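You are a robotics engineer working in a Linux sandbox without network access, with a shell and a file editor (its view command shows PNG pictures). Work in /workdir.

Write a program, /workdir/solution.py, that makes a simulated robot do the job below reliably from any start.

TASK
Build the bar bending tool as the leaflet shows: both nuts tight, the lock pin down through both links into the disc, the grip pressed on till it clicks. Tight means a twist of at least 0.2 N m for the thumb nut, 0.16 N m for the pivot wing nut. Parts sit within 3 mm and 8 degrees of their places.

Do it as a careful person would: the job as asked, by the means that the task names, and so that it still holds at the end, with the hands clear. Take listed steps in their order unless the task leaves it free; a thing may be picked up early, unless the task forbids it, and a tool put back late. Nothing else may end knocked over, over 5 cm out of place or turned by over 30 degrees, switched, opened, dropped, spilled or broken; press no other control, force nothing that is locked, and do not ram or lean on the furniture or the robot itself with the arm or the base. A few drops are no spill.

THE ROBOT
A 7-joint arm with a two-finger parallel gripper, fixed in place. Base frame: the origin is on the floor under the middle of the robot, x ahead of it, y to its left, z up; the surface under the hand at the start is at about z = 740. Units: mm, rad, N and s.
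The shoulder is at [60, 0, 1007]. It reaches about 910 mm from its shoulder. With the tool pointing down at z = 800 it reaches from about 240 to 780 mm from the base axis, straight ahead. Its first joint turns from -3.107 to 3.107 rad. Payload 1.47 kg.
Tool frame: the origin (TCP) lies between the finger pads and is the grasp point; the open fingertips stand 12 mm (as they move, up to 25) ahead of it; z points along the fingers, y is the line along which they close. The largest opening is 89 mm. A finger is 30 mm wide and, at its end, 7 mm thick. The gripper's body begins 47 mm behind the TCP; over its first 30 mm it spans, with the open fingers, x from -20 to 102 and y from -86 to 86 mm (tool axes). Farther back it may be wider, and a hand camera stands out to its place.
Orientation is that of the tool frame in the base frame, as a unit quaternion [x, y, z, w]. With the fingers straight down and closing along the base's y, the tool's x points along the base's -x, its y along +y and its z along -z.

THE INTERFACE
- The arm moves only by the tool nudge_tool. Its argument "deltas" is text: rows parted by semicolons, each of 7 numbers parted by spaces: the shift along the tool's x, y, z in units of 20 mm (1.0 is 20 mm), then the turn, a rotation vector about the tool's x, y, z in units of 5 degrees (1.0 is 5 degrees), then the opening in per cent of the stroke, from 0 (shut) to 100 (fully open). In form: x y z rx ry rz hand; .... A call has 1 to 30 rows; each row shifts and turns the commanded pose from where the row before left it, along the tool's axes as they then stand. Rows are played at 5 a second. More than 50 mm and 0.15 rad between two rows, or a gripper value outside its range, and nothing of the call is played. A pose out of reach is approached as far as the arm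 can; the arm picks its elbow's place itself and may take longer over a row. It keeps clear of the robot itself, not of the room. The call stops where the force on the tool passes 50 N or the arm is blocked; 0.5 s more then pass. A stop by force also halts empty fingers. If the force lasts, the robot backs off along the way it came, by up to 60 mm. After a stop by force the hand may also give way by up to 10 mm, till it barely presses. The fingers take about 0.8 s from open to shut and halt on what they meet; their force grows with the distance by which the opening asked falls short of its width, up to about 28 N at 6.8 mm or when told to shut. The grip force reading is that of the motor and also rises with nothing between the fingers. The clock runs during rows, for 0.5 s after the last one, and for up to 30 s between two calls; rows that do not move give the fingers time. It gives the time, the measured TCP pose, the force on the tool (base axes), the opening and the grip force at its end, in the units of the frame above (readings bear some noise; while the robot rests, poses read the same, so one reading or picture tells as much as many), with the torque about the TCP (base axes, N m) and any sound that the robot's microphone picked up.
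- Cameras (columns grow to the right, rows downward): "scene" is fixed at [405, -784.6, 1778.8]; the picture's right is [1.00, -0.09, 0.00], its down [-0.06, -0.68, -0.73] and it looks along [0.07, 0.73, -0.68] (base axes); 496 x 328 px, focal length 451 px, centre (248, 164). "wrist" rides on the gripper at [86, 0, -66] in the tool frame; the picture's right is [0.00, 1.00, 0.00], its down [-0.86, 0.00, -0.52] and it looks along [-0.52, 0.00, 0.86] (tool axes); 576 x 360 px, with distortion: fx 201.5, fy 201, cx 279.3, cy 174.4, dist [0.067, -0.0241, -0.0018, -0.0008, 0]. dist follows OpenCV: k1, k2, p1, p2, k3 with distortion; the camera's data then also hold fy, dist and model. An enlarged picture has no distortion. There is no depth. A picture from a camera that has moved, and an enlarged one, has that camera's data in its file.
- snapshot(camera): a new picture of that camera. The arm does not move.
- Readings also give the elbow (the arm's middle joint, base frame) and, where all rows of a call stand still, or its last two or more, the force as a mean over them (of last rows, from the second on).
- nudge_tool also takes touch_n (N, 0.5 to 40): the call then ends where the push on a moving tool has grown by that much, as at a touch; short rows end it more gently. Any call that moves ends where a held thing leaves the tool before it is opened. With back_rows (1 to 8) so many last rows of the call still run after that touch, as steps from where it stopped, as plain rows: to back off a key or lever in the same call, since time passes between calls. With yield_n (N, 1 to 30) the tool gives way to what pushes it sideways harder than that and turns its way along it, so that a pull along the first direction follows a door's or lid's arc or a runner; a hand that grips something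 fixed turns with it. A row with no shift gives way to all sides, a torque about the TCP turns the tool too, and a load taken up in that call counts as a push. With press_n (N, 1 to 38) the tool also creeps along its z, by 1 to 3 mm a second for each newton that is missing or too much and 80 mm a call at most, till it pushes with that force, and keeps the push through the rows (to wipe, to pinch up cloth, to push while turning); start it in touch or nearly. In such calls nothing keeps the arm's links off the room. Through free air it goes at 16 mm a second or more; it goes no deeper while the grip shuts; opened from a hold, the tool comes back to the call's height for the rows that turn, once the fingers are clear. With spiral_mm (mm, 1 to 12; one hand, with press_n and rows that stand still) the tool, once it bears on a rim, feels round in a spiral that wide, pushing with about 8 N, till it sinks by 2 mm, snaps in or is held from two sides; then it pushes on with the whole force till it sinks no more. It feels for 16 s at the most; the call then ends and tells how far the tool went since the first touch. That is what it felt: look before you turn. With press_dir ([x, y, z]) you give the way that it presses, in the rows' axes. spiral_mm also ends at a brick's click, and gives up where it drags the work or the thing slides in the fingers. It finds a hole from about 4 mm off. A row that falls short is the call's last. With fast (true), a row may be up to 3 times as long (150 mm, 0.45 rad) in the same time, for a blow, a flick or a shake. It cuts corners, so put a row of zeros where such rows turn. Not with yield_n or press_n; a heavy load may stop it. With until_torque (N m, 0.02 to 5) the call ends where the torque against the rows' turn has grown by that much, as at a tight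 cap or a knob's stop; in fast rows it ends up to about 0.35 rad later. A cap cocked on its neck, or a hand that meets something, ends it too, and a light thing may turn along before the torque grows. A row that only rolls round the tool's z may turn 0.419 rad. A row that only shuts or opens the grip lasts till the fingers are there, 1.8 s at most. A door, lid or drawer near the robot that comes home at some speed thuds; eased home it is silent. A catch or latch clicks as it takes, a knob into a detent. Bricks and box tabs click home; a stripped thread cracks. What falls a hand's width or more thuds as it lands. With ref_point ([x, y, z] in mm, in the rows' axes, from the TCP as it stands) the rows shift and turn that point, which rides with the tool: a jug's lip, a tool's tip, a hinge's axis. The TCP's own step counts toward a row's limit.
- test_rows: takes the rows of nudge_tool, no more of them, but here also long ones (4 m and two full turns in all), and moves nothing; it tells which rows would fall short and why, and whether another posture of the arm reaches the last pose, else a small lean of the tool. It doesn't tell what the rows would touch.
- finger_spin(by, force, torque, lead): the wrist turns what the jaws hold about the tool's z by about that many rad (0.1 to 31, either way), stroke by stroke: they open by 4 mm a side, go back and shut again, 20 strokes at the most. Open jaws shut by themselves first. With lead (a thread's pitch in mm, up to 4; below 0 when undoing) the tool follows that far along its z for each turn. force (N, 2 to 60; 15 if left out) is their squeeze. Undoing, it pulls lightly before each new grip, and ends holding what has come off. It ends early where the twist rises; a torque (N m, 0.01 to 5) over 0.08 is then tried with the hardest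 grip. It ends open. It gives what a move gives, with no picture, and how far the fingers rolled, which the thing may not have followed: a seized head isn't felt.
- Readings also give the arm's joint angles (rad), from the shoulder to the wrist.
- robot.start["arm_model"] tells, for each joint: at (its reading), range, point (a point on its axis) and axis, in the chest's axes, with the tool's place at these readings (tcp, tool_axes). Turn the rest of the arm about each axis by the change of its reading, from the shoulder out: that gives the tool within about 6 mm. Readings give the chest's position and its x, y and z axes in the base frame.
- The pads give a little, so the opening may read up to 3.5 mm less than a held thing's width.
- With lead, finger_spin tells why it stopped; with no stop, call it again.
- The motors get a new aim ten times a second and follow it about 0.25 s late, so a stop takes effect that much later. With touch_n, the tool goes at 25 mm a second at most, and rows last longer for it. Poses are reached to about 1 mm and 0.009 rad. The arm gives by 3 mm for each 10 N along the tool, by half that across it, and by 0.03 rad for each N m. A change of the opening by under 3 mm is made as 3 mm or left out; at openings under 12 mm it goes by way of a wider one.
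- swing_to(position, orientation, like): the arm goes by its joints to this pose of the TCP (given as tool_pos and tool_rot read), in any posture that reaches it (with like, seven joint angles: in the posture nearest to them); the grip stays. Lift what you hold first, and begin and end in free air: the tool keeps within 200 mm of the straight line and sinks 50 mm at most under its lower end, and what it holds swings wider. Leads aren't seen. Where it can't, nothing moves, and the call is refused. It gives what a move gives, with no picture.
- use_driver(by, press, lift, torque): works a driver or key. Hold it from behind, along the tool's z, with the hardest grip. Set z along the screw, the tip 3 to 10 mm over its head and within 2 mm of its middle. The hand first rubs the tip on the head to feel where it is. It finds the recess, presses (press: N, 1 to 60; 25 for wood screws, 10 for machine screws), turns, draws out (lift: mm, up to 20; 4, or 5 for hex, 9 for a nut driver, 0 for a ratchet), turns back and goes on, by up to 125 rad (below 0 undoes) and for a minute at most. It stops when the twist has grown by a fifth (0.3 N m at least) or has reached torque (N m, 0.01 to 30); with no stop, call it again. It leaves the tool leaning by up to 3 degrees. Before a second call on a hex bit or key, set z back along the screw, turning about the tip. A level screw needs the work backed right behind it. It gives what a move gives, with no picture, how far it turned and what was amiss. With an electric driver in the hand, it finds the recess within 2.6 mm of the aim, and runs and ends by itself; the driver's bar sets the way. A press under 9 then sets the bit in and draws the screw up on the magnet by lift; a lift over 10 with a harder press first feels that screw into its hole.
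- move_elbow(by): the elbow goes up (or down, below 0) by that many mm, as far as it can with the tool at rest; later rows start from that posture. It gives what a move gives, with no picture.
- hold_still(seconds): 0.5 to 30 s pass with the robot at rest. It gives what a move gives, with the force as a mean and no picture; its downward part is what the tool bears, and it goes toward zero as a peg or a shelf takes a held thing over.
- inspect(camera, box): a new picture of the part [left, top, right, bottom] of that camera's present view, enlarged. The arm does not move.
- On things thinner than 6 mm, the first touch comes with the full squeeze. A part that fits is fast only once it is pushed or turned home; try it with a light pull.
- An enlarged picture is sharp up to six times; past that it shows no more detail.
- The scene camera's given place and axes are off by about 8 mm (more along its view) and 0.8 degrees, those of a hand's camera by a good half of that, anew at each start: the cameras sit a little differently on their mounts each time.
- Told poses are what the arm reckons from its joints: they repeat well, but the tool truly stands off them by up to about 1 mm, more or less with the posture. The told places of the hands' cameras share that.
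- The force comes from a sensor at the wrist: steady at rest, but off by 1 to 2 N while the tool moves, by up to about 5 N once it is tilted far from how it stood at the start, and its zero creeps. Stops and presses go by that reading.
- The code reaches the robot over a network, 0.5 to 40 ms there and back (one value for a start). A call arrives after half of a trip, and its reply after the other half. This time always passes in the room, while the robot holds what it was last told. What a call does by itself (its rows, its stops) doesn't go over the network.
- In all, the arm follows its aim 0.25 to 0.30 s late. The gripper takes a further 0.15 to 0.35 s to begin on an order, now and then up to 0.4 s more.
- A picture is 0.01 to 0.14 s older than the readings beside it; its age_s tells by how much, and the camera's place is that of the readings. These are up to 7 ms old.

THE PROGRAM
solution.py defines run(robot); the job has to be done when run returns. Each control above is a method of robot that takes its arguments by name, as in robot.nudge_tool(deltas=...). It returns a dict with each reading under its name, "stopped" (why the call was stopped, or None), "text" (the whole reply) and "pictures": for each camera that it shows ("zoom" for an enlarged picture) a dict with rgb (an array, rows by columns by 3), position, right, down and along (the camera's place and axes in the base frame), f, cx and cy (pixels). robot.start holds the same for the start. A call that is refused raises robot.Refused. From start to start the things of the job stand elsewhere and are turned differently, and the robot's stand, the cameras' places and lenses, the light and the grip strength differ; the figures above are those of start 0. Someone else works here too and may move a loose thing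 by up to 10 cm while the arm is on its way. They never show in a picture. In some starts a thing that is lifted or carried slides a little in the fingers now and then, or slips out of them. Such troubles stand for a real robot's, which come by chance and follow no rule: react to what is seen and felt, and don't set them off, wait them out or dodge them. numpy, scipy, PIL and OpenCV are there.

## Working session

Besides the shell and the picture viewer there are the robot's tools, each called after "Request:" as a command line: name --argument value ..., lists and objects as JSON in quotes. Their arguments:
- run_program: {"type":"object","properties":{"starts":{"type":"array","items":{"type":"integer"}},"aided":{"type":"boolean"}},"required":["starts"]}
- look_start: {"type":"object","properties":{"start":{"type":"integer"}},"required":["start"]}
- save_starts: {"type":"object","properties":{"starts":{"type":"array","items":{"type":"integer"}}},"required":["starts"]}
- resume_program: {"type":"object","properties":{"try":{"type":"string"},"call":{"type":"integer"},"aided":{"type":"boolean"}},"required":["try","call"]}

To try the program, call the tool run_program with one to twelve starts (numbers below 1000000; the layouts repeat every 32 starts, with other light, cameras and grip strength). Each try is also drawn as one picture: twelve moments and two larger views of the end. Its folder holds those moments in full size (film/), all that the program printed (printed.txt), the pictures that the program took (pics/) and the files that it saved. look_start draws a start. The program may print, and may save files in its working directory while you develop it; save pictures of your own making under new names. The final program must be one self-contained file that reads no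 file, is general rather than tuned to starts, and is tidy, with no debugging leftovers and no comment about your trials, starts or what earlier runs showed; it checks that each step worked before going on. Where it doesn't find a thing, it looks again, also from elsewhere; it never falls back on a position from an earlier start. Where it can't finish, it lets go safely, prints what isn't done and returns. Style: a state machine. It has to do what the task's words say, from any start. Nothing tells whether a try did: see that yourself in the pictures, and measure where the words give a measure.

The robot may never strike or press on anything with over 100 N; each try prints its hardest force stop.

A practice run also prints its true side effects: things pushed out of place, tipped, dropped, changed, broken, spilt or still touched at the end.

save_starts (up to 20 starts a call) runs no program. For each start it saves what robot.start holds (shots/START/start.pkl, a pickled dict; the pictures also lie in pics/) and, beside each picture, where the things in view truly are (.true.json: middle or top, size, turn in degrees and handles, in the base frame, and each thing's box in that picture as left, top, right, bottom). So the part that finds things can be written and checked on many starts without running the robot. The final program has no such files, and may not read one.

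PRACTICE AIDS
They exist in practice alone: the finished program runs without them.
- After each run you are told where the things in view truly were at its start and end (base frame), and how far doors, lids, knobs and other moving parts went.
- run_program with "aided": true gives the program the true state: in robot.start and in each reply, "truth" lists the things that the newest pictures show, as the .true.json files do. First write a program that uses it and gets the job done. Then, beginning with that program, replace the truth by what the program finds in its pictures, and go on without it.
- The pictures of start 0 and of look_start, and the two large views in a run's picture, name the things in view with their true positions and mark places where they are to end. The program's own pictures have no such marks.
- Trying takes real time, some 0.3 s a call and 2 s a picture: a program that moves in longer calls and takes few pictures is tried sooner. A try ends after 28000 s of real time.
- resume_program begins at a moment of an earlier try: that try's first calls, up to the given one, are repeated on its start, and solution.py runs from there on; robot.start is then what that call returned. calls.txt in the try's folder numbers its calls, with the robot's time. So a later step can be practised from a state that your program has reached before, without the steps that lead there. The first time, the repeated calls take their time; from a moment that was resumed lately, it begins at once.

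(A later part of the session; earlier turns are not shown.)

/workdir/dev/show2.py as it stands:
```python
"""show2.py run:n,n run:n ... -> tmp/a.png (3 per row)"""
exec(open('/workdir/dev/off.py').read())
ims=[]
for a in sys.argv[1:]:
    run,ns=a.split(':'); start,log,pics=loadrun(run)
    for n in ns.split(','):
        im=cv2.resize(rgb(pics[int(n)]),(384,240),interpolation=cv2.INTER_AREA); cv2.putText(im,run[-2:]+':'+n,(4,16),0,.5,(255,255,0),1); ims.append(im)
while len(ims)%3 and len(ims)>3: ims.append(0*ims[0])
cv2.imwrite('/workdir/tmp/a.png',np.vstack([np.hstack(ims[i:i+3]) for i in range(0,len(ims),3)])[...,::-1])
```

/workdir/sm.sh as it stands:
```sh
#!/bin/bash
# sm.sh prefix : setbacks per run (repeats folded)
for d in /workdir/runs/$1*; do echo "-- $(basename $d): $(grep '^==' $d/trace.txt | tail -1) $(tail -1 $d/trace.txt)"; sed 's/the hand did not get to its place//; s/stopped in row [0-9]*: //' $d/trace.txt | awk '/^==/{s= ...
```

Request:
run_program --starts '[32,44,51,52,64,66,68,71,74,77,79,80]' --aided true

```text
start 32: the program ran to its end; ended at 1033 s after 604 calls; force stops 0; side effects: none; picture: runs/033_start32/film.png
truly, at the start (base frame, mm): bender base middle [526.0, 288.0, 783.0], turned -50.0 degrees; anvil block middle [207.0, 369.0, 751.0], turned 20.0 degrees; plain stop pin middle [305.0, 621.0, 771.0], turned -48.0 degrees; plain stop pin middle [331.0, 591.0, 771.0], turned -48.0 degrees; stop roller middle [285.0, 479.0, 753.0], turned 144.0 degrees; stop roller middle [176.0, 533.0, 753.0], turned 84.0 degrees; lever link middle [809.0, 171.0, 744.0], turned 53.0 degrees; lever link middle [779.0, -13.0, 744.0], turned -107.0 degrees; large former middle [421.0, 637.0, 752.0], turned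 -112.0 degrees; shouldered pin middle [229.0, 575.0, 760.0], turned -14.0 degrees; shouldered pin middle [387.0, 415.0, 760.0], turned -135.0 degrees; shouldered pin middle [149.0, 409.0, 760.0], turned -132.0 degrees; pressure roller middle [322.0, 220.0, 752.0], turned -47.0 degrees; lever handle middle [633.0, 98.0, 771.0], turned -162.0 degrees; thrust washer middle [268.0, 680.0, 744.0], turned 25.0 degrees; lock pin middle [345.0, 444.0, 747.0], turned 151.0 degrees
truly, at the end (base frame, mm): bender base middle [526.0, 288.0, 783.0], turned -50.0 degrees; anvil block middle [447.0, 305.0, 775.0], turned -50.0 degrees; plain stop pin middle [488.0, 270.0, 775.0], turned -81.0 degrees; plain stop pin middle [497.0, 385.0, 775.0], turned -63.0 degrees; stop roller middle [488.0, 270.0, 777.0], turned 49.0 degrees; stop roller middle [497.0, 384.0, 777.0], turned 50.0 degrees; lever link middle [532.0, 280.0, 800.0], turned -50.0 degrees; lever link middle [533.0, 280.0, 768.0], turned -50.0 degrees; large former middle [493.0, 328.0, 784.0], turned -177.0 degrees; shouldered pin middle [522.0, 293.0, 784.0], turned -139.0 degrees; shouldered pin middle [573.0, 233.0, 784.0], turned 129.0 degrees; shouldered pin middle [555.0, 254.0, 784.0], turned -180.0 degrees; pressure roller middle [521.0, 294.0, 784.0], turned -112.0 degrees; lever handle middle [590.0, 212.0, 803.0], turned -50.0 degrees; thrust washer middle [493.0, 328.0, 808.0], turned -158.0 degrees; lock pin middle [535.0, 278.0, 787.0], turned 146.0 degrees
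The bending tool is built.

start 44: the program ran to its end; ended at 1193 s after 668 calls; force stops 0; side effects: none; picture: runs/033_start44/film.png
truly, at the start (base frame, mm): bender base middle [622.0, -115.0, 783.0], turned -90.0 degrees; anvil block middle [867.0, 177.0, 751.0], turned 92.0 degrees; plain stop pin middle [688.0, 324.0, 771.0], turned -94.0 degrees; plain stop pin middle [686.0, 284.0, 771.0], turned -94.0 degrees; stop roller middle [414.0, -37.0, 753.0], turned 43.0 degrees; stop roller middle [435.0, 253.0, 753.0], turned -103.0 degrees; lever link middle [721.0, -473.0, 744.0], turned 52.0 degrees; lever link middle [606.0, -488.0, 744.0], turned 96.0 degrees; large former middle [535.0, 118.0, 752.0], turned -112.0 degrees; shouldered pin middle [572.0, 338.0, 760.0], turned -173.0 degrees; shouldered pin middle [563.0, 255.0, 760.0], turned -100.0 degrees; shouldered pin middle [448.0, 23.0, 760.0], turned -109.0 degrees; pressure roller middle [754.0, 336.0, 752.0], turned -121.0 degrees; lever handle middle [463.0, -211.0, 771.0], turned -147.0 degrees; thrust washer middle [498.0, 294.0, 744.0], turned 25.0 degrees; lock pin middle [452.0, 153.0, 747.0], turned 93.0 degrees
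truly, at the end (base frame, mm): bender base middle [622.0, -115.0, 783.0], turned -90.0 degrees; anvil block middle [572.0, -51.0, 775.0], turned -90.0 degrees; plain stop pin middle [580.0, -104.0, 775.0], turned -123.0 degrees; plain stop pin middle [662.0, -21.0, 775.0], turned -104.0 degrees; stop roller middle [580.0, -103.0, 777.0], turned -22.0 degrees; stop roller middle [662.0, -21.0, 777.0], turned -133.0 degrees; lever link middle [622.0, -124.0, 800.0], turned -90.0 degrees; lever link middle [622.0, -125.0, 768.0], turned -90.0 degrees; large former middle [621.0, -62.0, 784.0], turned -127.0 degrees; shouldered pin middle [622.0, -187.0, 784.0], turned 67.0 degrees; shouldered pin middle [622.0, -107.0, 784.0], turned 142.0 degrees; shouldered pin middle [622.0, -159.0, 784.0], turned -123.0 degrees; pressure roller middle [622.0, -108.0, 784.0], turned 120.0 degrees; lever handle middle [622.0, -213.0, 803.0], turned -90.0 degrees; thrust washer middle [622.0, -62.0, 808.0], turned -95.0 degrees; lock pin middle [622.0, -128.0, 787.0], turned 109.0 degrees
The bending tool is built.

start 51: the program ran to its end; ended at 1010 s after 599 calls; force stops 0; side effects: none; picture: runs/033_start51/film.png
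truly, at the start (base frame, mm): bender base middle [497.0, 257.0, 783.0], turned -43.0 degrees; anvil block middle [309.0, 176.0, 751.0], turned 75.0 degrees; plain stop pin middle [255.0, 560.0, 771.0], turned -43.0 degrees; plain stop pin middle [284.0, 533.0, 771.0], turned -43.0 degrees; stop roller middle [312.0, 313.0, 753.0], turned 48.0 degrees; stop roller middle [232.0, 402.0, 753.0], turned -32.0 degrees; lever link middle [820.0, 125.0, 744.0], turned -139.0 degrees; lever link middle [820.0, -9.0, 744.0], turned 47.0 degrees; large former middle [77.0, 417.0, 752.0], turned -67.0 degrees; shouldered pin middle [159.0, 373.0, 760.0], turned 19.0 degrees; shouldered pin middle [369.0, 370.0, 760.0], turned -75.0 degrees; shouldered pin middle [212.0, 438.0, 760.0], turned 44.0 degrees; pressure roller middle [486.0, 62.0, 752.0], turned 111.0 degrees; lever handle middle [640.0, 83.0, 771.0], turned -65.0 degrees; thrust washer middle [315.0, 384.0, 744.0], turned 160.0 degrees; lock pin middle [400.0, 546.0, 747.0], turned 25.0 degrees
truly, at the end (base frame, mm): bender base middle [497.0, 257.0, 783.0], turned -43.0 degrees; anvil block middle [416.0, 265.0, 775.0], turned -43.0 degrees; plain stop pin middle [461.0, 236.0, 775.0], turned -73.0 degrees; plain stop pin middle [457.0, 351.0, 775.0], turned -58.0 degrees; stop roller middle [457.0, 351.0, 777.0], turned 50.0 degrees; stop roller middle [461.0, 236.0, 777.0], turned -149.0 degrees; lever link middle [504.0, 251.0, 768.0], turned -43.0 degrees; lever link middle [504.0, 250.0, 800.0], turned -43.0 degrees; large former middle [459.0, 293.0, 784.0], turned -126.0 degrees; shouldered pin middle [492.0, 262.0, 784.0], turned -100.0 degrees; shouldered pin middle [549.0, 208.0, 784.0],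 turned -167.0 degrees; shouldered pin middle [529.0, 227.0, 784.0], turned -4.0 degrees; pressure roller middle [492.0, 262.0, 784.0], turned 83.0 degrees; lever handle middle [569.0, 189.0, 803.0], turned -44.0 degrees; thrust washer middle [459.0, 293.0, 808.0], turned 58.0 degrees; lock pin middle [507.0, 248.0, 787.0], turned 64.0 degrees
The bending tool is built.

start 52: the program ran to its end; ended at 2004 s after 915 calls; force stops 0; side effects: none; picture: runs/033_start52/film.png
truly, at the start (base frame, mm): bender base middle [513.0, -181.0, 783.0], turned -104.0 degrees; anvil block middle [363.0, -183.0, 751.0], turned 93.0 degrees; plain stop pin middle [585.0, 235.0, 771.0], turned -90.0 degrees; plain stop pin middle [585.0, 195.0, 771.0], turned -90.0 degrees; stop roller middle [321.0, 101.0, 753.0], turned 1.0 degrees; stop roller middle [639.0, 202.0, 753.0], turned -120.0 degrees; lever link middle [624.0, -460.0, 744.0], turned 5.0 degrees; lever link middle [333.0, -407.0, 744.0], turned 93.0 degrees; large former middle [752.0, 145.0, 752.0], turned 29.0 degrees; shouldered pin middle [392.0, 104.0, 760.0], turned 179.0 degrees; shouldered pin middle [378.0, -119.0, 760.0], turned 46.0 degrees; shouldered pin middle [509.0, 52.0, 760.0], turned -6.0 degrees; pressure roller middle [448.0, 129.0, 752.0], turned -117.0 degrees; lever handle middle [470.0, -482.0, 771.0], turned 113.0 degrees; thrust washer middle [387.0, 288.0, 744.0], turned -64.0 degrees; lock pin middle [653.0, 120.0, 747.0], turned -93.0 degrees
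truly, at the end (base frame, mm): bender base middle [513.0, -181.0, 783.0], turned -104.0 degrees; anvil block middle [481.0, -106.0, 775.0], turned -104.0 degrees; plain stop pin middle [476.0, -159.0, 775.0], turned -134.0 degrees; plain stop pin middle [576.0, -100.0, 775.0], turned -118.0 degrees; stop roller middle [476.0, -159.0, 777.0], turned -113.0 degrees; stop roller middle [576.0, -100.0, 777.0], turned -149.0 degrees; lever link middle [624.0, -460.0, 744.0], turned 5.0 degrees; lever link middle [508.0, -212.0, 768.0], turned -102.0 degrees; large former middle [526.0, -130.0, 784.0], turned -44.0 degrees; shouldered pin middle [517.0, -168.0, 792.0], turned 67.0 degrees; shouldered pin middle [378.0, -119.0, 760.0], turned 46.0 degrees; shouldered pin middle [509.0, 52.0, 760.0], turned -6.0 degrees; pressure roller middle [448.0, 129.0, 752.0], turned -117.0 degrees; lever handle middle [470.0, -482.0, 771.0], turned 113.0 degrees; thrust washer middle [387.0, 288.0, 744.0], turned -64.0 degrees; small former middle [549.0, -261.0, 760.0], turned -120.0 degrees
Not done: shouldered pin, shouldered pin, shouldered pin, pressure roller, lever handle, lever link, thrust washer, wing nut, lock pin, grip.

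start 64: the program ran to its end; ended at 995 s after 574 calls; force stops 0; side effects: none; picture: runs/033_start64/film.png
truly, at the start (base frame, mm): bender base middle [526.0, 288.0, 783.0], turned -50.0 degrees; anvil block middle [207.0, 369.0, 751.0], turned 20.0 degrees; plain stop pin middle [305.0, 621.0, 771.0], turned -48.0 degrees; plain stop pin middle [331.0, 591.0, 771.0], turned -48.0 degrees; stop roller middle [285.0, 479.0, 753.0], turned 144.0 degrees; stop roller middle [176.0, 533.0, 753.0], turned 84.0 degrees; lever link middle [809.0, 171.0, 744.0], turned 53.0 degrees; lever link middle [779.0, -13.0, 744.0], turned -107.0 degrees; large former middle [421.0, 637.0, 752.0], turned -112.0 degrees; shouldered pin middle [229.0, 575.0, 760.0], turned -14.0 degrees; shouldered pin middle [387.0, 415.0, 760.0], turned -135.0 degrees; shouldered pin middle [149.0, 409.0, 760.0], turned -132.0 degrees; pressure roller middle [322.0, 220.0, 752.0], turned -47.0 degrees; lever handle middle [633.0, 98.0, 771.0], turned -162.0 degrees; thrust washer middle [268.0, 680.0, 744.0], turned 25.0 degrees; lock pin middle [345.0, 444.0, 747.0], turned 151.0 degrees
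truly, at the end (base frame, mm): bender base middle [526.0, 288.0, 783.0], turned -50.0 degrees; anvil block middle [447.0, 305.0, 775.0], turned -50.0 degrees; plain stop pin middle [488.0, 270.0, 775.0], turned -80.0 degrees; plain stop pin middle [498.0, 385.0, 775.0], turned -65.0 degrees; stop roller middle [488.0, 270.0, 777.0], turned 49.0 degrees; stop roller middle [497.0, 385.0, 777.0], turned 50.0 degrees; lever link middle [532.0, 280.0, 800.0], turned -50.0 degrees; lever link middle [533.0, 280.0, 768.0], turned -50.0 degrees; large former middle [493.0, 328.0, 784.0], turned 168.0 degrees; shouldered pin middle [522.0, 293.0, 784.0], turned -138.0 degrees; shouldered pin middle [573.0, 233.0, 784.0], turned 129.0 degrees; shouldered pin middle [555.0, 254.0, 784.0], turned -178.0 degrees; pressure roller middle [522.0, 294.0, 784.0], turned -112.0 degrees; lever handle middle [590.0, 212.0, 803.0], turned -50.0 degrees; thrust washer middle [492.0, 328.0, 808.0], turned -100.0 degrees; lock pin middle [535.0, 277.0, 787.0], turned 149.0 degrees
The bending tool is built.

start 66: the program ran to its end; ended at 963 s after 549 calls; force stops 0; side effects: none; picture: runs/033_start66/film.png
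truly, at the start (base frame, mm): bender base middle [420.0, 284.0, 783.0], turned -43.0 degrees; anvil block middle [37.0, 523.0, 751.0], turned -39.0 degrees; plain stop pin middle [133.0, 575.0, 771.0], turned -51.0 degrees; plain stop pin middle [159.0, 544.0, 771.0], turned -51.0 degrees; stop roller middle [161.0, 440.0, 753.0], turned -94.0 degrees; stop roller middle [235.0, 739.0, 753.0], turned -161.0 degrees; lever link middle [793.0, 146.0, 744.0], turned 80.0 degrees; lever link middle [549.0, 14.0, 744.0], turned -94.0 degrees; large former middle [95.0, 410.0, 752.0], turned -160.0 degrees; shouldered pin middle [41.0, 436.0, 760.0], turned 153.0 degrees; shouldered pin middle [208.0, 403.0, 760.0], turned -87.0 degrees; shouldered pin middle [389.0, 484.0, 760.0], turned 16.0 degrees; pressure roller middle [242.0, 660.0, 752.0], turned -8.0 degrees; lever handle middle [704.0, 234.0, 771.0], turned -159.0 degrees; thrust washer middle [211.0, 343.0, 744.0], turned 59.0 degrees; lock pin middle [227.0, 561.0, 747.0], turned -127.0 degrees
truly, at the end (base frame, mm): bender base middle [420.0, 284.0, 783.0], turned -43.0 degrees; anvil block middle [339.0, 291.0, 775.0], turned 137.0 degrees; plain stop pin middle [379.0, 378.0, 775.0], turned -88.0 degrees; plain stop pin middle [384.0, 261.0, 775.0], turned -88.0 degrees; stop roller middle [380.0, 377.0, 777.0], turned -121.0 degrees; stop roller middle [383.0, 261.0, 777.0], turned 111.0 degrees; lever link middle [427.0, 277.0, 800.0], turned -43.0 degrees; lever link middle [427.0, 277.0, 768.0], turned -43.0 degrees; large former middle [382.0, 320.0, 784.0], turned 172.0 degrees; shouldered pin middle [415.0, 289.0, 784.0], turned 20.0 degrees; shouldered pin middle [452.0, 254.0, 784.0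], turned -124.0 degrees; shouldered pin middle [473.0, 235.0, 784.0], turned -143.0 degrees; pressure roller middle [415.0, 289.0, 784.0], turned -96.0 degrees; lever handle middle [493.0, 217.0, 803.0], turned -43.0 degrees; thrust washer middle [381.0, 320.0, 808.0], turned 45.0 degrees; lock pin middle [430.0, 275.0, 787.0], turned 178.0 degrees
The bending tool is built.

start 68: the program ran to its end; ended at 1106 s after 612 calls; force stops 0; side effects: none; picture: runs/033_start68/film.png
truly, at the start (base frame, mm): bender base middle [520.0, 88.0, 783.0], turned -90.0 degrees; anvil block middle [426.0, 351.0, 751.0], turned -157.0 degrees; plain stop pin middle [585.0, 485.0, 771.0], turned -90.0 degrees; plain stop pin middle [585.0, 445.0, 771.0], turned -90.0 degrees; stop roller middle [374.0, 54.0, 753.0], turned -138.0 degrees; stop roller middle [324.0, 520.0, 753.0], turned -90.0 degrees; lever link middle [529.0, -122.0, 744.0], turned -172.0 degrees; lever link middle [399.0, -234.0, 744.0], turned -74.0 degrees; large former middle [349.0, 247.0, 752.0], turned -59.0 degrees; shouldered pin middle [346.0, 372.0, 760.0], turned -42.0 degrees; shouldered pin middle [434.0, 411.0, 760.0], turned 21.0 degrees; shouldered pin middle [714.0, 326.0, 760.0], turned 47.0 degrees; pressure roller middle [508.0, 365.0, 752.0], turned 172.0 degrees; lever handle middle [527.0, -230.0, 771.0], turned -23.0 degrees; thrust washer middle [339.0, 471.0, 744.0], turned 136.0 degrees; lock pin middle [694.0, 479.0, 747.0], turned -150.0 degrees
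truly, at the end (base frame, mm): bender base middle [520.0, 88.0, 783.0], turned -90.0 degrees; anvil block middle [470.0, 152.0, 775.0], turned -90.0 degrees; plain stop pin middle [479.0, 99.0, 775.0], turned -44.0 degrees; plain stop pin middle [561.0, 181.0, 775.0], turned -135.0 degrees; stop roller middle [562.0, 181.0, 777.0], turned -144.0 degrees; stop roller middle [479.0, 99.0, 777.0], turned 123.0 degrees; lever link middle [520.0, 78.0, 768.0], turned -90.0 degrees; lever link middle [520.0, 78.0, 800.0], turned -90.0 degrees; large former middle [520.0, 140.0, 784.0], turned -88.0 degrees; shouldered pin middle [520.0, 44.0, 784.0], turned -85.0 degrees; shouldered pin middle [520.0, 95.0, 784.0], turned 67.0 degrees; shouldered pin middle [520.0, 16.0, 784.0], turned 138.0 degrees; pressure roller middle [520.0, 96.0, 784.0], turned -143.0 degrees; lever handle middle [520.0, -11.0, 803.0], turned -89.0 degrees; thrust washer middle [520.0, 140.0, 808.0], turned 164.0 degrees; lock pin middle [520.0, 74.0, 787.0], turned -87.0 degrees
The bending tool is built.

start 71: the program ran to its end; ended at 1032 s after 592 calls; force stops 0; side effects: none; picture: runs/033_start71/film.png
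truly, at the start (base frame, mm): bender base middle [401.0, 356.0, 783.0], turned -50.0 degrees; anvil block middle [-13.0, 569.0, 751.0], turned 59.0 degrees; plain stop pin middle [153.0, 670.0, 771.0], turned -49.0 degrees; plain stop pin middle [179.0, 640.0, 771.0], turned -49.0 degrees; stop roller middle [85.0, 432.0, 753.0], turned 99.0 degrees; stop roller middle [189.0, 295.0, 753.0], turned -121.0 degrees; lever link middle [556.0, 172.0, 744.0], turned 9.0 degrees; lever link middle [347.0, 164.0, 744.0], turned 157.0 degrees; large former middle [260.0, 737.0, 752.0], turned -17.0 degrees; shouldered pin middle [60.0, 634.0, 760.0], turned -108.0 degrees; shouldered pin middle [224.0, 264.0, 760.0], turned -168.0 degrees; shouldered pin middle [91.0, 531.0, 760.0], turned -122.0 degrees; pressure roller middle [296.0, 273.0, 752.0], turned -12.0 degrees; lever handle middle [479.0, 39.0, 771.0], turned -29.0 degrees; thrust washer middle [99.0, 702.0, 744.0], turned 12.0 degrees; lock pin middle [249.0, 340.0, 747.0], turned -107.0 degrees
truly, at the end (base frame, mm): bender base middle [401.0, 356.0, 783.0], turned -49.0 degrees; anvil block middle [321.0, 372.0, 775.0], turned 131.0 degrees; plain stop pin middle [371.0, 453.0, 775.0], turned -92.0 degrees; plain stop pin middle [362.0, 338.0, 775.0], turned -89.0 degrees; stop roller middle [371.0, 453.0, 777.0], turned 66.0 degrees; stop roller middle [362.0, 338.0, 777.0], turned 150.0 degrees; lever link middle [407.0, 349.0, 800.0], turned -49.0 degrees; lever link middle [407.0, 349.0, 768.0], turned -49.0 degrees; large former middle [367.0, 395.0, 784.0], turned -96.0 degrees; shouldered pin middle [396.0, 361.0, 784.0], turned -66.0 degrees; shouldered pin middle [430.0, 323.0, 784.0],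 turned 171.0 degrees; shouldered pin middle [448.0, 301.0, 784.0], turned 98.0 degrees; pressure roller middle [397.0, 361.0, 784.0], turned 74.0 degrees; lever handle middle [465.0, 281.0, 803.0], turned -50.0 degrees; thrust washer middle [366.0, 395.0, 808.0], turned 38.0 degrees; lock pin middle [409.0, 346.0, 787.0], turned 165.0 degrees
The bending tool is built.

start 74: the program ran to its end; ended at 1110 s after 616 calls; force stops 0; side effects: none; picture: runs/033_start74/film.png
truly, at the start (base frame, mm): bender base middle [447.0, 288.0, 783.0], turned -45.0 degrees; anvil block middle [359.0, 184.0, 751.0], turned 0.0 degrees; plain stop pin middle [219.0, 593.0, 771.0], turned -44.0 degrees; plain stop pin middle [248.0, 565.0, 771.0], turned -44.0 degrees; stop roller middle [402.0, 50.0, 753.0], turned -6.0 degrees; stop roller middle [94.0, 540.0, 753.0], turned -45.0 degrees; lever link middle [734.0, 45.0, 744.0], turned 54.0 degrees; lever link middle [569.0, -21.0, 744.0], turned 132.0 degrees; large former middle [275.0, 399.0, 752.0], turned 148.0 degrees; shouldered pin middle [214.0, 345.0, 760.0], turned -159.0 degrees; shouldered pin middle [382.0, 648.0, 760.0], turned -100.0 degrees; shouldered pin middle [148.0, 579.0, 760.0], turned 79.0 degrees; pressure roller middle [284.0, 243.0, 752.0], turned 35.0 degrees; lever handle middle [550.0, 139.0, 771.0], turned -128.0 degrees; thrust washer middle [167.0, 373.0, 744.0], turned -114.0 degrees; lock pin middle [354.0, 565.0, 747.0], turned 107.0 degrees
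truly, at the end (base frame, mm): bender base middle [447.0, 288.0, 783.0], turned -45.0 degrees; anvil block middle [366.0, 298.0, 775.0], turned -45.0 degrees; plain stop pin middle [411.0, 267.0, 775.0], turned -76.0 degrees; plain stop pin middle [410.0, 384.0, 775.0], turned -59.0 degrees; stop roller middle [410.0, 383.0, 777.0], turned 23.0 degrees; stop roller middle [410.0, 267.0, 777.0], turned -165.0 degrees; lever link middle [454.0, 281.0, 768.0], turned -45.0 degrees; lever link middle [453.0, 281.0, 800.0], turned -45.0 degrees; large former middle [410.0, 326.0, 784.0], turned 133.0 degrees; shouldered pin middle [442.0, 293.0, 784.0], turned 97.0 degrees; shouldered pin middle [497.0, 237.0, 784.0], turned 101.0 degrees; shouldered pin middle [478.0, 257.0, 784.0], turned 34.0 degrees; pressure roller middle [442.0, 293.0, 784.0], turned -25.0 degrees; lever handle middle [517.0, 218.0, 803.0], turned -44.0 degrees; thrust washer middle [410.0, 325.0, 808.0], turned 124.0 degrees; lock pin middle [456.0, 278.0, 787.0], turned 153.0 degrees
The bending tool is built.

start 77: the program ran to its end; ended at 1101 s after 615 calls; force stops 0; side effects: none; picture: runs/033_start77/film.png
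truly, at the start (base frame, mm): bender base middle [483.0, -193.0, 783.0], turned -91.0 degrees; anvil block middle [315.0, -202.0, 751.0], turned 5.0 degrees; plain stop pin middle [535.0, 185.0, 771.0], turned -90.0 degrees; plain stop pin middle [535.0, 145.0, 771.0], turned -90.0 degrees; stop roller middle [595.0, 24.0, 753.0], turned 81.0 degrees; stop roller middle [285.0, -20.0, 753.0], turned 43.0 degrees; lever link middle [417.0, -413.0, 744.0], turned -34.0 degrees; lever link middle [283.0, -606.0, 744.0], turned 94.0 degrees; large former middle [284.0, 169.0, 752.0], turned 167.0 degrees; shouldered pin middle [307.0, 244.0, 760.0], turned -40.0 degrees; shouldered pin middle [291.0, 98.0, 760.0], turned 53.0 degrees; shouldered pin middle [399.0, 186.0, 760.0], turned 108.0 degrees; pressure roller middle [434.0, 125.0, 752.0], turned 3.0 degrees; lever handle middle [515.0, -582.0, 771.0], turned -93.0 degrees; thrust washer middle [626.0, 104.0, 744.0], turned -164.0 degrees; lock pin middle [366.0, -18.0, 747.0], turned -109.0 degrees
truly, at the end (base frame, mm): bender base middle [483.0, -193.0, 783.0], turned -91.0 degrees; anvil block middle [434.0, -128.0, 775.0], turned -91.0 degrees; plain stop pin middle [442.0, -181.0, 775.0], turned -103.0 degrees; plain stop pin middle [526.0, -101.0, 775.0], turned -135.0 degrees; stop roller middle [442.0, -181.0, 777.0], turned 21.0 degrees; stop roller middle [525.0, -101.0, 777.0], turned -4.0 degrees; lever link middle [483.0, -203.0, 768.0], turned -91.0 degrees; lever link middle [482.0, -203.0, 800.0], turned -91.0 degrees; large former middle [484.0, -141.0, 784.0], turned 121.0 degrees; shouldered pin middle [483.0, -186.0, 784.0], turned -176.0 degrees; shouldered pin middle [481.0,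 -266.0, 784.0], turned -69.0 degrees; shouldered pin middle [482.0, -238.0, 784.0], turned 50.0 degrees; pressure roller middle [483.0, -186.0, 784.0], turned -103.0 degrees; lever handle middle [481.0, -293.0, 803.0], turned -92.0 degrees; thrust washer middle [484.0, -141.0, 808.0], turned 89.0 degrees; lock pin middle [483.0, -208.0, 787.0], turned 92.0 degrees
The bending tool is built.

start 79: the program ran to its end; ended at 1290 s after 690 calls; force stops 0; side effects: none; picture: runs/033_start79/film.png
truly, at the start (base frame, mm): bender base middle [249.0, -409.0, 783.0], turned -133.0 degrees; anvil block middle [350.0, -231.0, 751.0], turned 161.0 degrees; plain stop pin middle [612.0, -175.0, 771.0], turned -141.0 degrees; plain stop pin middle [581.0, -200.0, 771.0], turned -141.0 degrees; stop roller middle [383.0, -152.0, 753.0], turned 10.0 degrees; stop roller middle [687.0, -327.0, 753.0], turned -116.0 degrees; lever link middle [67.0, -766.0, 744.0], turned 91.0 degrees; lever link middle [147.0, -674.0, 744.0], turned 126.0 degrees; large former middle [459.0, -136.0, 752.0], turned 40.0 degrees; shouldered pin middle [514.0, -66.0, 760.0], turned 124.0 degrees; shouldered pin middle [558.0, -357.0, 760.0], turned -99.0 degrees; shouldered pin middle [359.0, -88.0, 760.0], turned -77.0 degrees; pressure roller middle [623.0, -378.0, 752.0], turned 167.0 degrees; lever handle middle [-27.0, -549.0, 771.0], turned -120.0 degrees; thrust washer middle [222.0, -234.0, 744.0], turned 120.0 degrees; lock pin middle [114.0, -346.0, 747.0], turned 89.0 degrees
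truly, at the end (base frame, mm): bender base middle [249.0, -409.0, 783.0], turned -133.0 degrees; anvil block middle [256.0, -328.0, 775.0], turned 47.0 degrees; plain stop pin middle [342.0, -368.0, 775.0], turned -162.0 degrees; plain stop pin middle [227.0, -373.0, 775.0], turned -169.0 degrees; stop roller middle [342.0, -368.0, 777.0], turned -18.0 degrees; stop roller middle [227.0, -372.0, 777.0], turned 42.0 degrees; lever link middle [242.0, -415.0, 800.0], turned -134.0 degrees; lever link middle [242.0, -415.0, 768.0], turned -133.0 degrees; large former middle [284.0, -370.0, 784.0], turned -17.0 degrees; shouldered pin middle [218.0, -440.0, 784.0], turned 58.0 degrees; shouldered pin middle [199.0, -460.0, 784.0], turned 103.0 degrees; shouldered pin middle [254.0, -403.0, 784.0], turned 170.0 degrees; pressure roller middle [253.0, -403.0, 784.0], turned 19.0 degrees; lever handle middle [182.0, -480.0, 803.0], turned -131.0 degrees; thrust washer middle [285.0, -370.0, 808.0], turned 40.0 degrees; lock pin middle [239.0, -418.0, 787.0], turned 55.0 degrees
The bending tool is built.

start 80: the program ran to its end; ended at 1439 s after 751 calls; force stops 0; side effects: none; picture: runs/033_start80/film.png
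truly, at the start (base frame, mm): bender base middle [670.0, -62.0, 783.0], turned -90.0 degrees; anvil block middle [557.0, 107.0, 751.0], turned -103.0 degrees; plain stop pin middle [735.0, 335.0, 771.0], turned -90.0 degrees; plain stop pin middle [735.0, 295.0, 771.0], turned -90.0 degrees; stop roller middle [605.0, 180.0, 753.0], turned 9.0 degrees; stop roller middle [511.0, 240.0, 753.0], turned -89.0 degrees; lever link middle [516.0, -253.0, 744.0], turned -85.0 degrees; lever link middle [842.0, -355.0, 744.0], turned -54.0 degrees; large former middle [453.0, 185.0, 752.0], turned 99.0 degrees; shouldered pin middle [697.0, 100.0, 760.0], turned -93.0 degrees; shouldered pin middle [652.0, 303.0, 760.0], turned 15.0 degrees; shouldered pin middle [645.0, 220.0, 760.0], turned -100.0 degrees; pressure roller middle [637.0, 123.0, 752.0], turned 153.0 degrees; lever handle middle [697.0, -321.0, 771.0], turned -101.0 degrees; thrust washer middle [527.0, 288.0, 744.0], turned -160.0 degrees; lock pin middle [800.0, 337.0, 747.0], turned -6.0 degrees
truly, at the end (base frame, mm): bender base middle [670.0, -63.0, 783.0], turned -90.0 degrees; anvil block middle [620.0, 2.0, 775.0], turned -90.0 degrees; plain stop pin middle [629.0, -51.0, 775.0], turned 147.0 degrees; plain stop pin middle [711.0, 31.0, 775.0], turned -105.0 degrees; stop roller middle [629.0, -50.0, 777.0], turned -173.0 degrees; stop roller middle [711.0, 31.0, 777.0], turned -119.0 degrees; lever link middle [670.0, -72.0, 768.0], turned -90.0 degrees; lever link middle [669.0, -72.0, 800.0], turned -90.0 degrees; large former middle [670.0, -10.0, 784.0], turned 69.0 degrees; shouldered pin middle [669.0, -134.0, 784.0], turned 33.0 degrees; shouldered pin middle [670.0, -55.0, 784.0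], turned -103.0 degrees; shouldered pin middle [669.0, -106.0, 784.0], turned -127.0 degrees; pressure roller middle [669.0, -55.0, 784.0], turned 76.0 degrees; lever handle middle [670.0, -161.0, 803.0], turned -90.0 degrees; thrust washer middle [670.0, -10.0, 808.0], turned 168.0 degrees; lock pin middle [670.0, -75.0, 787.0], turned -155.0 degrees
The bending tool is built.
```

```bash
cd /workdir && ./sm.sh 033 14 | grep -v '^-- .*FINISH 20.*xx'; grep -n "^== .* 8 lever" runs/033_start52/trace.txt | tr '\n' ' '
```

```text
-- 033_start32: == FINISH 20 @603 real 1674.53 cpu 80.85 pics 186
   16 @422 ALIGN  (the held thing left the tool)
-- 033_start44: == FINISH 20 @667 real 1801.63 cpu 114.48 pics 210
-- 033_start51: == FINISH 20 @598 real 1504.43 cpu 79.22 pics 182
-- 033_start52: == FINISH 10 shouldered pin @911 real 3830.64 cpu 96.17 pics 187
   7 @231 TAKE the stop roller slipped out of the fingers
   10 @334 INSERT the shouldered pin does not go home @372 @428 @466 @541 @579 @635 @673 @747 @785 @841 @879
-- 033_start64: == FINISH 20 @573 real 1642.39 cpu 74.71 pics 178
   0 @69 TAKE the square former is not where it was
-- 033_start66: == FINISH 20 @548 real 1436.17 cpu 66.63 pics 170
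-- 033_start68: == FINISH 20 @611 real 1610.70 cpu 111.18 pics 197
   1 @91 TAKE the small former is not where it was
   4 @204 CHOOSE a second look does not show the plain stop pin
-- 033_start71: == FINISH 20 @591 real 1540.76 cpu 84.29 pics 188
   8 @268 TAKE the fingers met something beside the lever link
-- 033_start74: == FINISH 20 @615 real 1982.71 cpu 108.89 pics 185
-- 033_start77: == FINISH 20 @614 real 1735.33 cpu 91.41 pics 185
   5 @211 CHOOSE a second look does not show the plain stop pin
   17 @442 CHOOSE  (out of reach)
-- 033_start79: == FINISH 20 @689 real 1923.00 cpu 144.04 pics 214
   0 @75 TAKE the square former slipped out of the fingers
   15 @408 ALIGN there is no clear way for the hand
   18 @563 ALIGN  (out of reach) @567
-- 033_start80: == FINISH 20 @750 real 2069.87 cpu 239.53 pics 256
   6 @244 ALIGN  (the held thing left the tool)
   7 @289 TAKE the stop roller slipped out of the fingers
   18 @691 ALIGN  (the held thing left the tool)
457:== CHOOSE 8 lever link @259 463:== TAKE 8 lever link @261 472:== ALIGN 8 lever link @267 481:== INSERT 8 lever link @272 524:== CHECK 8 lever link @300 
```

```bash
cd /workdir && sed -n 457,532p runs/033_start52/trace.txt | sed 's/ nudge_//; s/^  *//; s/stopped in row/st/; s/ j7 [-0-9.]*//; s/{touch_n: /{/' | cut -c1-130; python3 dev/show2.py 033_start52:$(sed -n 457,532p runs/033_start52/trace.txt | awk '$2=="pic"{printf "%s%s",s,$3; s=","}')
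```

```text
== CHOOSE 8 lever link @259
260 t432.3 n12  p[345.4,-424.2,902.7] F[-0.5,0.6,-0.2] T[-0.08,-0.08,0.01] w0.0/23.0 
261 pic 99
seen [ 333. -406.  744.] ['lever link/1/0 0.78', 'lever link/1/0 0.52', 'lever handle/1/0 0.27', 'lever handle/1/0 0.25']
second 0.78
plan True 2.36 [70.    0.   26.14] [ 0.  0. -1.]
== TAKE 8 lever link @261
262 t435.7 n7  p[333.2,-398.7,811.0] F[-0.5,0.6,0.0] T[-0.08,-0.08,0.0] w38.1/0.0 
263 pic 100
hover 0.91 [0.2  0.18 0.  ]
264 t439.3 n15 {5} p[332.9,-398.1,766.1] F[-0.5,0.4,0.2] T[-0.04,-0.08,0.01] w38.1/0.1 
265 t440.4 n1  p[332.8,-398.1,766.1] F[-0.6,0.9,-0.1] T[-0.16,-0.08,0.01] w28.1/27.8 
266 t442.2 n6  p[333.0,-398.9,811.3] F[-0.7,0.3,-2.6] T[-0.01,-0.11,0.0] w28.1/27.6 
267 pic 101
in hand 0.81 [-0.11 -0.2   0.31] [ 0.01 -0.04  0.06]
== ALIGN 8 lever link @267
268 t448.0 n26  p[509.5,-198.2,865.6] F[-0.6,0.3,-2.3] T[-0.04,-0.1,0.01] w28.1/27.7 
269 t448.9 n2  p[510.2,-198.6,861.5] F[-0.5,0.3,-2.5] T[-0.04,-0.07,0.0] w28.1/27.5 
270 pic 102
in hand first 0.18
in hand 0.31 [-0.39  1.56  7.52] [ -0.2  -13.31   1.16]
271 pic 103
base 0.70 [ 0.2  -0.51] 0.09
272 t450.4 n3  p[507.7,-204.1,859.6] F[-0.6,0.4,-2.6] T[-0.06,-0.11,-0.03] w28.1/27.6 
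== INSERT 8 lever link @272
273 t452.7 n30 {8} p[506.8,-207.5,853.4] F[-0.7,-0.1,-2.1] T[-0.02,-0.1,0.0] w28.1/28.1 st 9 TOUCH
insert 0 [-0.27 -3.46 58.04]
274 t453.4 n1  p[506.7,-207.3,855.4] F[-0.6,0.3,-2.4] T[-0.05,-0.1,-0.01] w28.1/27.2 
275 t455.2 n28 {8} p[506.2,-208.3,852.1] F[-1.1,-0.1,-1.5] T[-0.01,-0.13,-0.01] w28.1/27.9 st 6 TOUCH
insert 1 [-0.87 -4.26 56.74]
276 t456.0 n1  p[506.3,-208.0,854.5] F[-0.7,0.4,-2.2] T[-0.04,-0.11,-0.02] w28.1/28.3 
277 t457.8 n25 {8} p[506.6,-208.3,851.6] F[-1.1,0.1,-1.2] T[0.01,-0.12,0.0] w28.1/28.0 st 6 TOUCH
insert 2 [-0.47 -4.26 56.24]
278 t458.5 n1  p[506.5,-208.2,853.9] F[-0.8,0.2,-2.1] T[-0.04,-0.13,-0.02] w28.1/27.9 
279 t459.9 n23 {8} p[507.8,-208.3,851.9] F[-1.2,0.2,-1.5] T[-0.03,-0.12,-0.01] w28.1/28.1 st 5 TOUCH
insert 3 [ 0.73 -4.26 56.54]
280 t460.6 n1  p[507.7,-208.0,854.0] F[-0.9,0.2,-2.6] T[-0.02,-0.14,-0.02] w28.1/28.1 
281 t462.7 n27 {8} p[505.9,-209.8,849.2] F[-0.9,-0.2,-1.4] T[-0.01,-0.08,0.02] w27.5/28.0 st 8 TOUCH
insert 4 [-1.17 -5.76 53.84]
282 t463.4 n1  p[505.9,-209.4,851.4] F[-0.8,0.4,-2.4] T[-0.06,-0.12,-0.02] w28.1/28.0 
283 t464.9 n23 {8} p[506.9,-208.8,850.4] F[-0.6,0.2,-1.9] T[-0.06,-0.08,-0.01] w27.5/27.9 st 5 TOUCH
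insert 5 [-0.17 -4.76 55.04]
284 t465.6 n1  p[506.8,-208.7,852.6] F[-0.8,0.2,-2.3] T[-0.03,-0.13,-0.02] w27.5/28.3 
285 t467.2 n26 {8} p[507.0,-207.8,851.4] F[-0.7,0.3,-1.6] T[0.0,-0.1,0.0] w27.5/28.0 st 5 TOUCH
insert 6 [-0.07 -3.76 56.04]
286 t467.9 n1  p[507.2,-207.8,853.7] F[-0.8,0.5,-2.4] T[-0.08,-0.14,-0.02] w27.5/27.9 
287 t469.6 n23 {8} p[506.6,-209.9,848.5] F[-1.3,0.2,-1.7] T[-0.11,-0.14,0.0] w27.5/28.3 st 6 TOUCH
insert 7 [-0.47 -5.86 53.14]
288 t470.3 n1  p[506.6,-209.7,850.8] F[-0.8,0.5,-2.1] T[-0.08,-0.13,-0.01] w27.5/28.4 
289 t471.6 n24 {8} p[507.3,-208.5,850.2] F[-1.0,0.3,-1.8] T[-0.05,-0.13,-0.01] w27.5/27.9 st 3 TOUCH
insert 8 [ 0.23 -4.46 54.84]
290 t472.3 n1  p[507.2,-208.3,852.8] F[-0.7,0.5,-2.3] T[-0.08,-0.11,-0.02] w27.5/27.6 
291 t473.6 n22 {8} p[506.3,-207.7,850.9] F[-1.2,-0.1,-1.4] T[-0.05,-0.12,-0.01] w27.5/27.7 st 4 TOUCH
insert 9 [-0.77 -3.66 55.54]
292 t474.4 n1  p[506.2,-207.4,853.1] F[-0.6,0.4,-2.3] T[-0.06,-0.09,-0.01] w27.5/27.8 
293 t476.3 n23 {8} p[506.8,-210.9,846.4] F[-1.1,0.3,-1.5] T[-0.08,-0.13,-0.01] w27.5/27.9 st 7 TOUCH
insert 10 [-0.27 -6.86 51.04]
294 t477.1 n1  p[506.8,-210.5,849.4] F[-0.8,0.5,-2.4] T[-0.09,-0.13,-0.03] w27.5/28.6 
295 t478.3 n23 {8} p[506.5,-207.5,851.4] F[-1.1,0.0,-1.8] T[-0.04,-0.14,-0.01] w27.5/27.8 st 3 TOUCH
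insert 11 [-0.57 -3.46 56.04]
296 t479.0 n1  p[506.6,-207.5,853.4] F[-0.8,0.2,-2.4] T[-0.04,-0.14,-0.01] w27.5/28.2 
297 t480.6 n23 {8} p[506.3,-208.2,850.2] F[-0.9,0.3,-1.8] T[-0.05,-0.11,-0.01] w27.5/28.1 st 5 TOUCH
insert 12 [-0.77 -4.16 54.84]
298 t486.9 n4 {press_n: 12,spiral_mm: 3} p[504.7,-222.7,797.9] F[-1.0,0.5,-1.8] T[-0.11,-0.13,0.0] w27.5/28.3 the tool went since 
spiral [ -2.37 -18.66   2.54]
299 t488.1 n1  p[505.3,-222.8,798.1] F[-0.7,0.5,0.2] T[-0.06,-0.12,-0.02] w33.5/0.1 
300 t490.2 n8  p[504.5,-222.8,858.1] F[-0.8,0.4,0.1] T[-0.04,-0.15,-0.02] w33.5/0.0 
== CHECK 8 lever link @300
301 pic 104
check 0.47 [1.32 0.16 0.16] 2.17
302 t494.8 n20  p[412.6,-140.9,934.7] F[-0.4,0.3,-0.2] T[-0.05,-0.1,0.01] w0.0/23.2 
303 pic 105
base 0.72 [-0.05  0.61] -0.04
lever 0.00 0.38 1.79 [267]
lever -3.00 0.13 -2.81 [263]
lever 3.00 0.38 1.82 [267]
```

View /workdir/tmp/a.png

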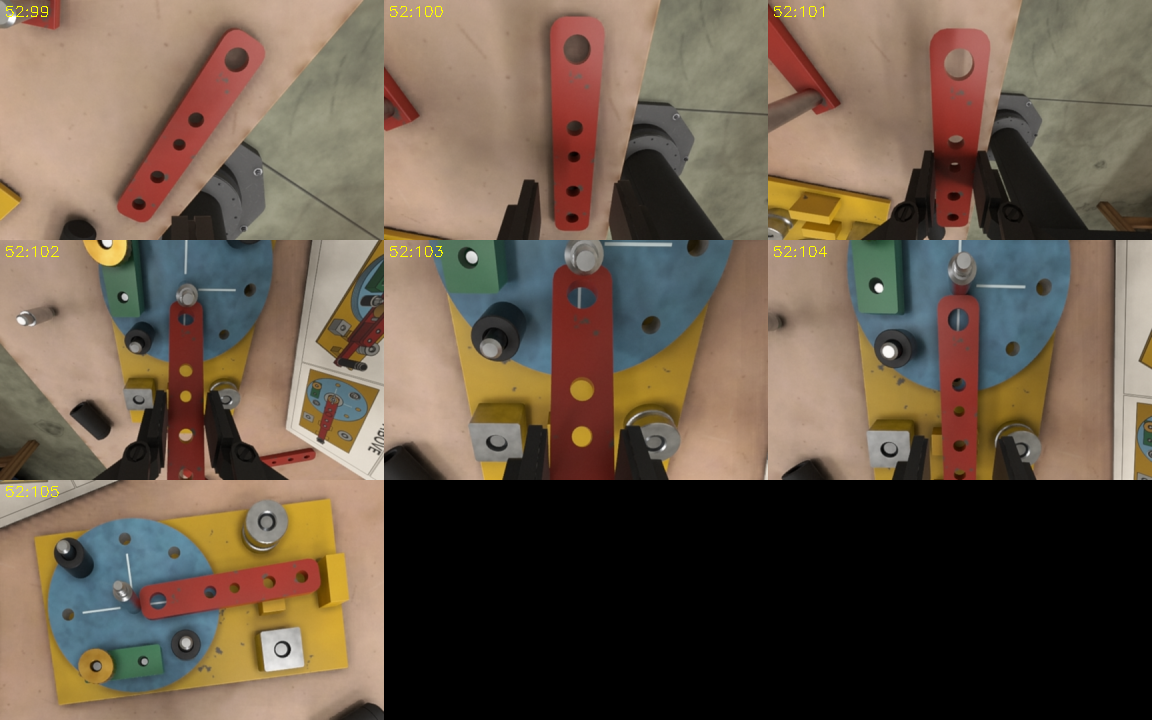

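```bash
cd /workdir && cat > dev/t_sup.py <<'E'
import glob,collections,sys,numpy as np
D=collections.defaultdict(list)
for f in sorted(glob.glob('/workdir/runs/*/trace.txt')):
    r=f.split('/')[-2]
    if r<sys.argv[1] or r.startswith('029'): continue
    for l in open(f):
        w=l.split()
        if l.startswith('=='): st,n,c=w[1],int(w[2]),w[-1]; first=1
        elif l.startswith('in hand') and w[2]!='first' and st in('ALIGN','TAKE'): D['hand',n].append((float(w[2]),r[1:3]+'/'+r[9:]+c+st[0]))
        elif l.startswith('check') and st=='CHECK' and first: D['check',n].append((float(w[1]),r[1:3]+'/'+r[9:]+c)); first=0
        elif l.startswith('  audit') and float(w[3])>0.4: D['audit',int(w[1])].append((float(w[2]),r[1:3]+'/'+r[9:]+c))
for k in sorted(D):
    v=sorted(D[k]); a=[x[0] for x in v]
    print(k[0],k[1],'med %.2f p5 %.2f'%(np.median(a),np.percentile(a,5)),' '.join('%.2f'%x+(':'+s if x<0.5 else '') for x,s in v[:3]))
E
python3 dev/t_sup.py 026
```

```text
audit 0 med 0.85 p5 0.78 0.69 0.71 0.74
audit 1 med 0.61 p5 0.56 0.53 0.54 0.55
audit 2 med 0.65 p5 0.45 0.44:27/0@412 0.44:27/0@535 0.45:27/0@362
audit 3 med 0.75 p5 0.66 0.65 0.65 0.65
audit 4 med 0.77 p5 0.36 0.00:27/3@304 0.00:27/3@420 0.35:27/16@322
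audit 5 med 0.56 p5 0.42 0.38:27/10@272 0.38:27/10@312 0.40:27/10@355
audit 6 med 0.68 p5 0.62 0.56 0.57 0.58
audit 7 med 0.74 p5 0.55 0.44:30/43@609 0.47:30/43@401 0.47:33/80@523
audit 8 med 0.72 p5 0.60 0.44:33/52@300 0.51 0.56
audit 9 med 0.65 p5 0.59 0.47:27/0@535 0.50 0.51
audit 10 med 0.72 p5 0.52 0.13:28/13@431 0.46:33/80@482 0.47:27/0@412
audit 11 med 0.73 p5 0.53 0.48:33/74@344 0.49:33/80@482 0.50
audit 12 med 0.72 p5 0.52 0.44:33/74@344 0.48:33/80@482 0.49:27/16@362
audit 13 med 0.71 p5 0.65 0.12:28/13@431 0.60 0.63
audit 14 med 0.72 p5 0.57 0.49:27/0@535 0.53 0.56
audit 15 med 0.73 p5 0.62 0.52 0.55 0.59
audit 16 med 0.70 p5 0.54 0.46:31/36@548 0.50 0.55
audit 17 med 0.46 p5 0.39 0.38:27/0@740 0.40:27/6@568 0.42:27/0@698
audit 18 med 0.80 p5 0.44 0.37:27/0@740 0.40:33/77@609 0.43:27/6@617
audit 19 med 0.74 p5 0.00 0.00:27/0@740 0.00:27/6@617 0.00:28/12@696
check 0 med 0.88 p5 0.84 0.82 0.83 0.83
check 1 med 0.83 p5 0.74 0.73 0.73 0.73
check 2 med 0.83 p5 0.73 0.68 0.70 0.71
check 3 med 0.73 p5 0.66 0.66 0.66 0.66
check 4 med 0.91 p5 0.83 0.80 0.82 0.82
check 5 med 0.92 p5 0.65 0.64 0.64 0.64
check 6 med 0.76 p5 0.66 0.62 0.64 0.65
check 7 med 0.70 p5 0.60 0.58 0.58 0.60
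check 8 med 0.87 p5 0.78 0.47:33/52@300 0.77 0.77
check 9 med 0.76 p5 0.68 0.60 0.68 0.68
check 10 med 0.85 p5 0.78 0.74 0.77 0.78
check 11 med 0.88 p5 0.81 0.78 0.79 0.80
check 12 med 0.82 p5 0.71 0.62 0.65 0.71
check 13 med 0.79 p5 0.72 0.70 0.71 0.72
check 14 med 0.76 p5 0.68 0.66 0.66 0.67
check 15 med 0.83 p5 0.78 0.77 0.78 0.78
check 16 med 0.85 p5 0.79 0.77 0.77 0.79
check 17 med 0.59 p5 0.52 0.52 0.52 0.52
check 18 med 0.72 p5 0.56 0.29:28/12@646 0.48:33/80@716 0.55
check 19 med 0.64 p5 0.58 0.55 0.57 0.58
hand 0 med 0.90 p5 0.74 0.66 0.71 0.71
hand 1 med 0.80 p5 0.72 0.68 0.70 0.70
hand 2 med 0.80 p5 0.71 0.60 0.63 0.67
hand 3 med 0.78 p5 0.70 0.65 0.68 0.69
hand 4 med 0.67 p5 0.53 0.49:27/16@201T 0.49:28/16@207A 0.50
hand 5 med 0.66 p5 0.54 0.47:33/80@225A 0.48:28/16@218T 0.49:28/16@224A
hand 6 med 0.72 p5 0.61 0.57 0.58 0.59
hand 7 med 0.69 p5 0.57 0.53 0.53 0.54
hand 8 med 0.79 p5 0.68 0.31:33/52@267A 0.63 0.66
hand 9 med 0.76 p5 0.66 0.65 0.65 0.65
hand 10 med 0.71 p5 0.62 0.58 0.58 0.61
hand 11 med 0.73 p5 0.62 0.43:27/7@410T 0.56 0.58
hand 12 med 0.69 p5 0.60 0.37:31/50@328T 0.50 0.53
hand 13 med 0.77 p5 0.69 0.66 0.67 0.67
hand 14 med 0.76 p5 0.67 0.62 0.63 0.66
hand 15 med 0.80 p5 0.71 0.66 0.69 0.69
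hand 16 med 0.88 p5 0.81 0.78 0.79 0.79
hand 17 med 0.71 p5 0.53 0.03:28/7@486T 0.38:27/3@452A 0.41:33/80@580A
hand 18 med 0.76 p5 0.64 0.30:26/16@571T 0.51 0.59
hand 19 med 0.56 p5 0.44 0.25:33/80@721T 0.28:28/20@602T 0.36:27/3@538T
```

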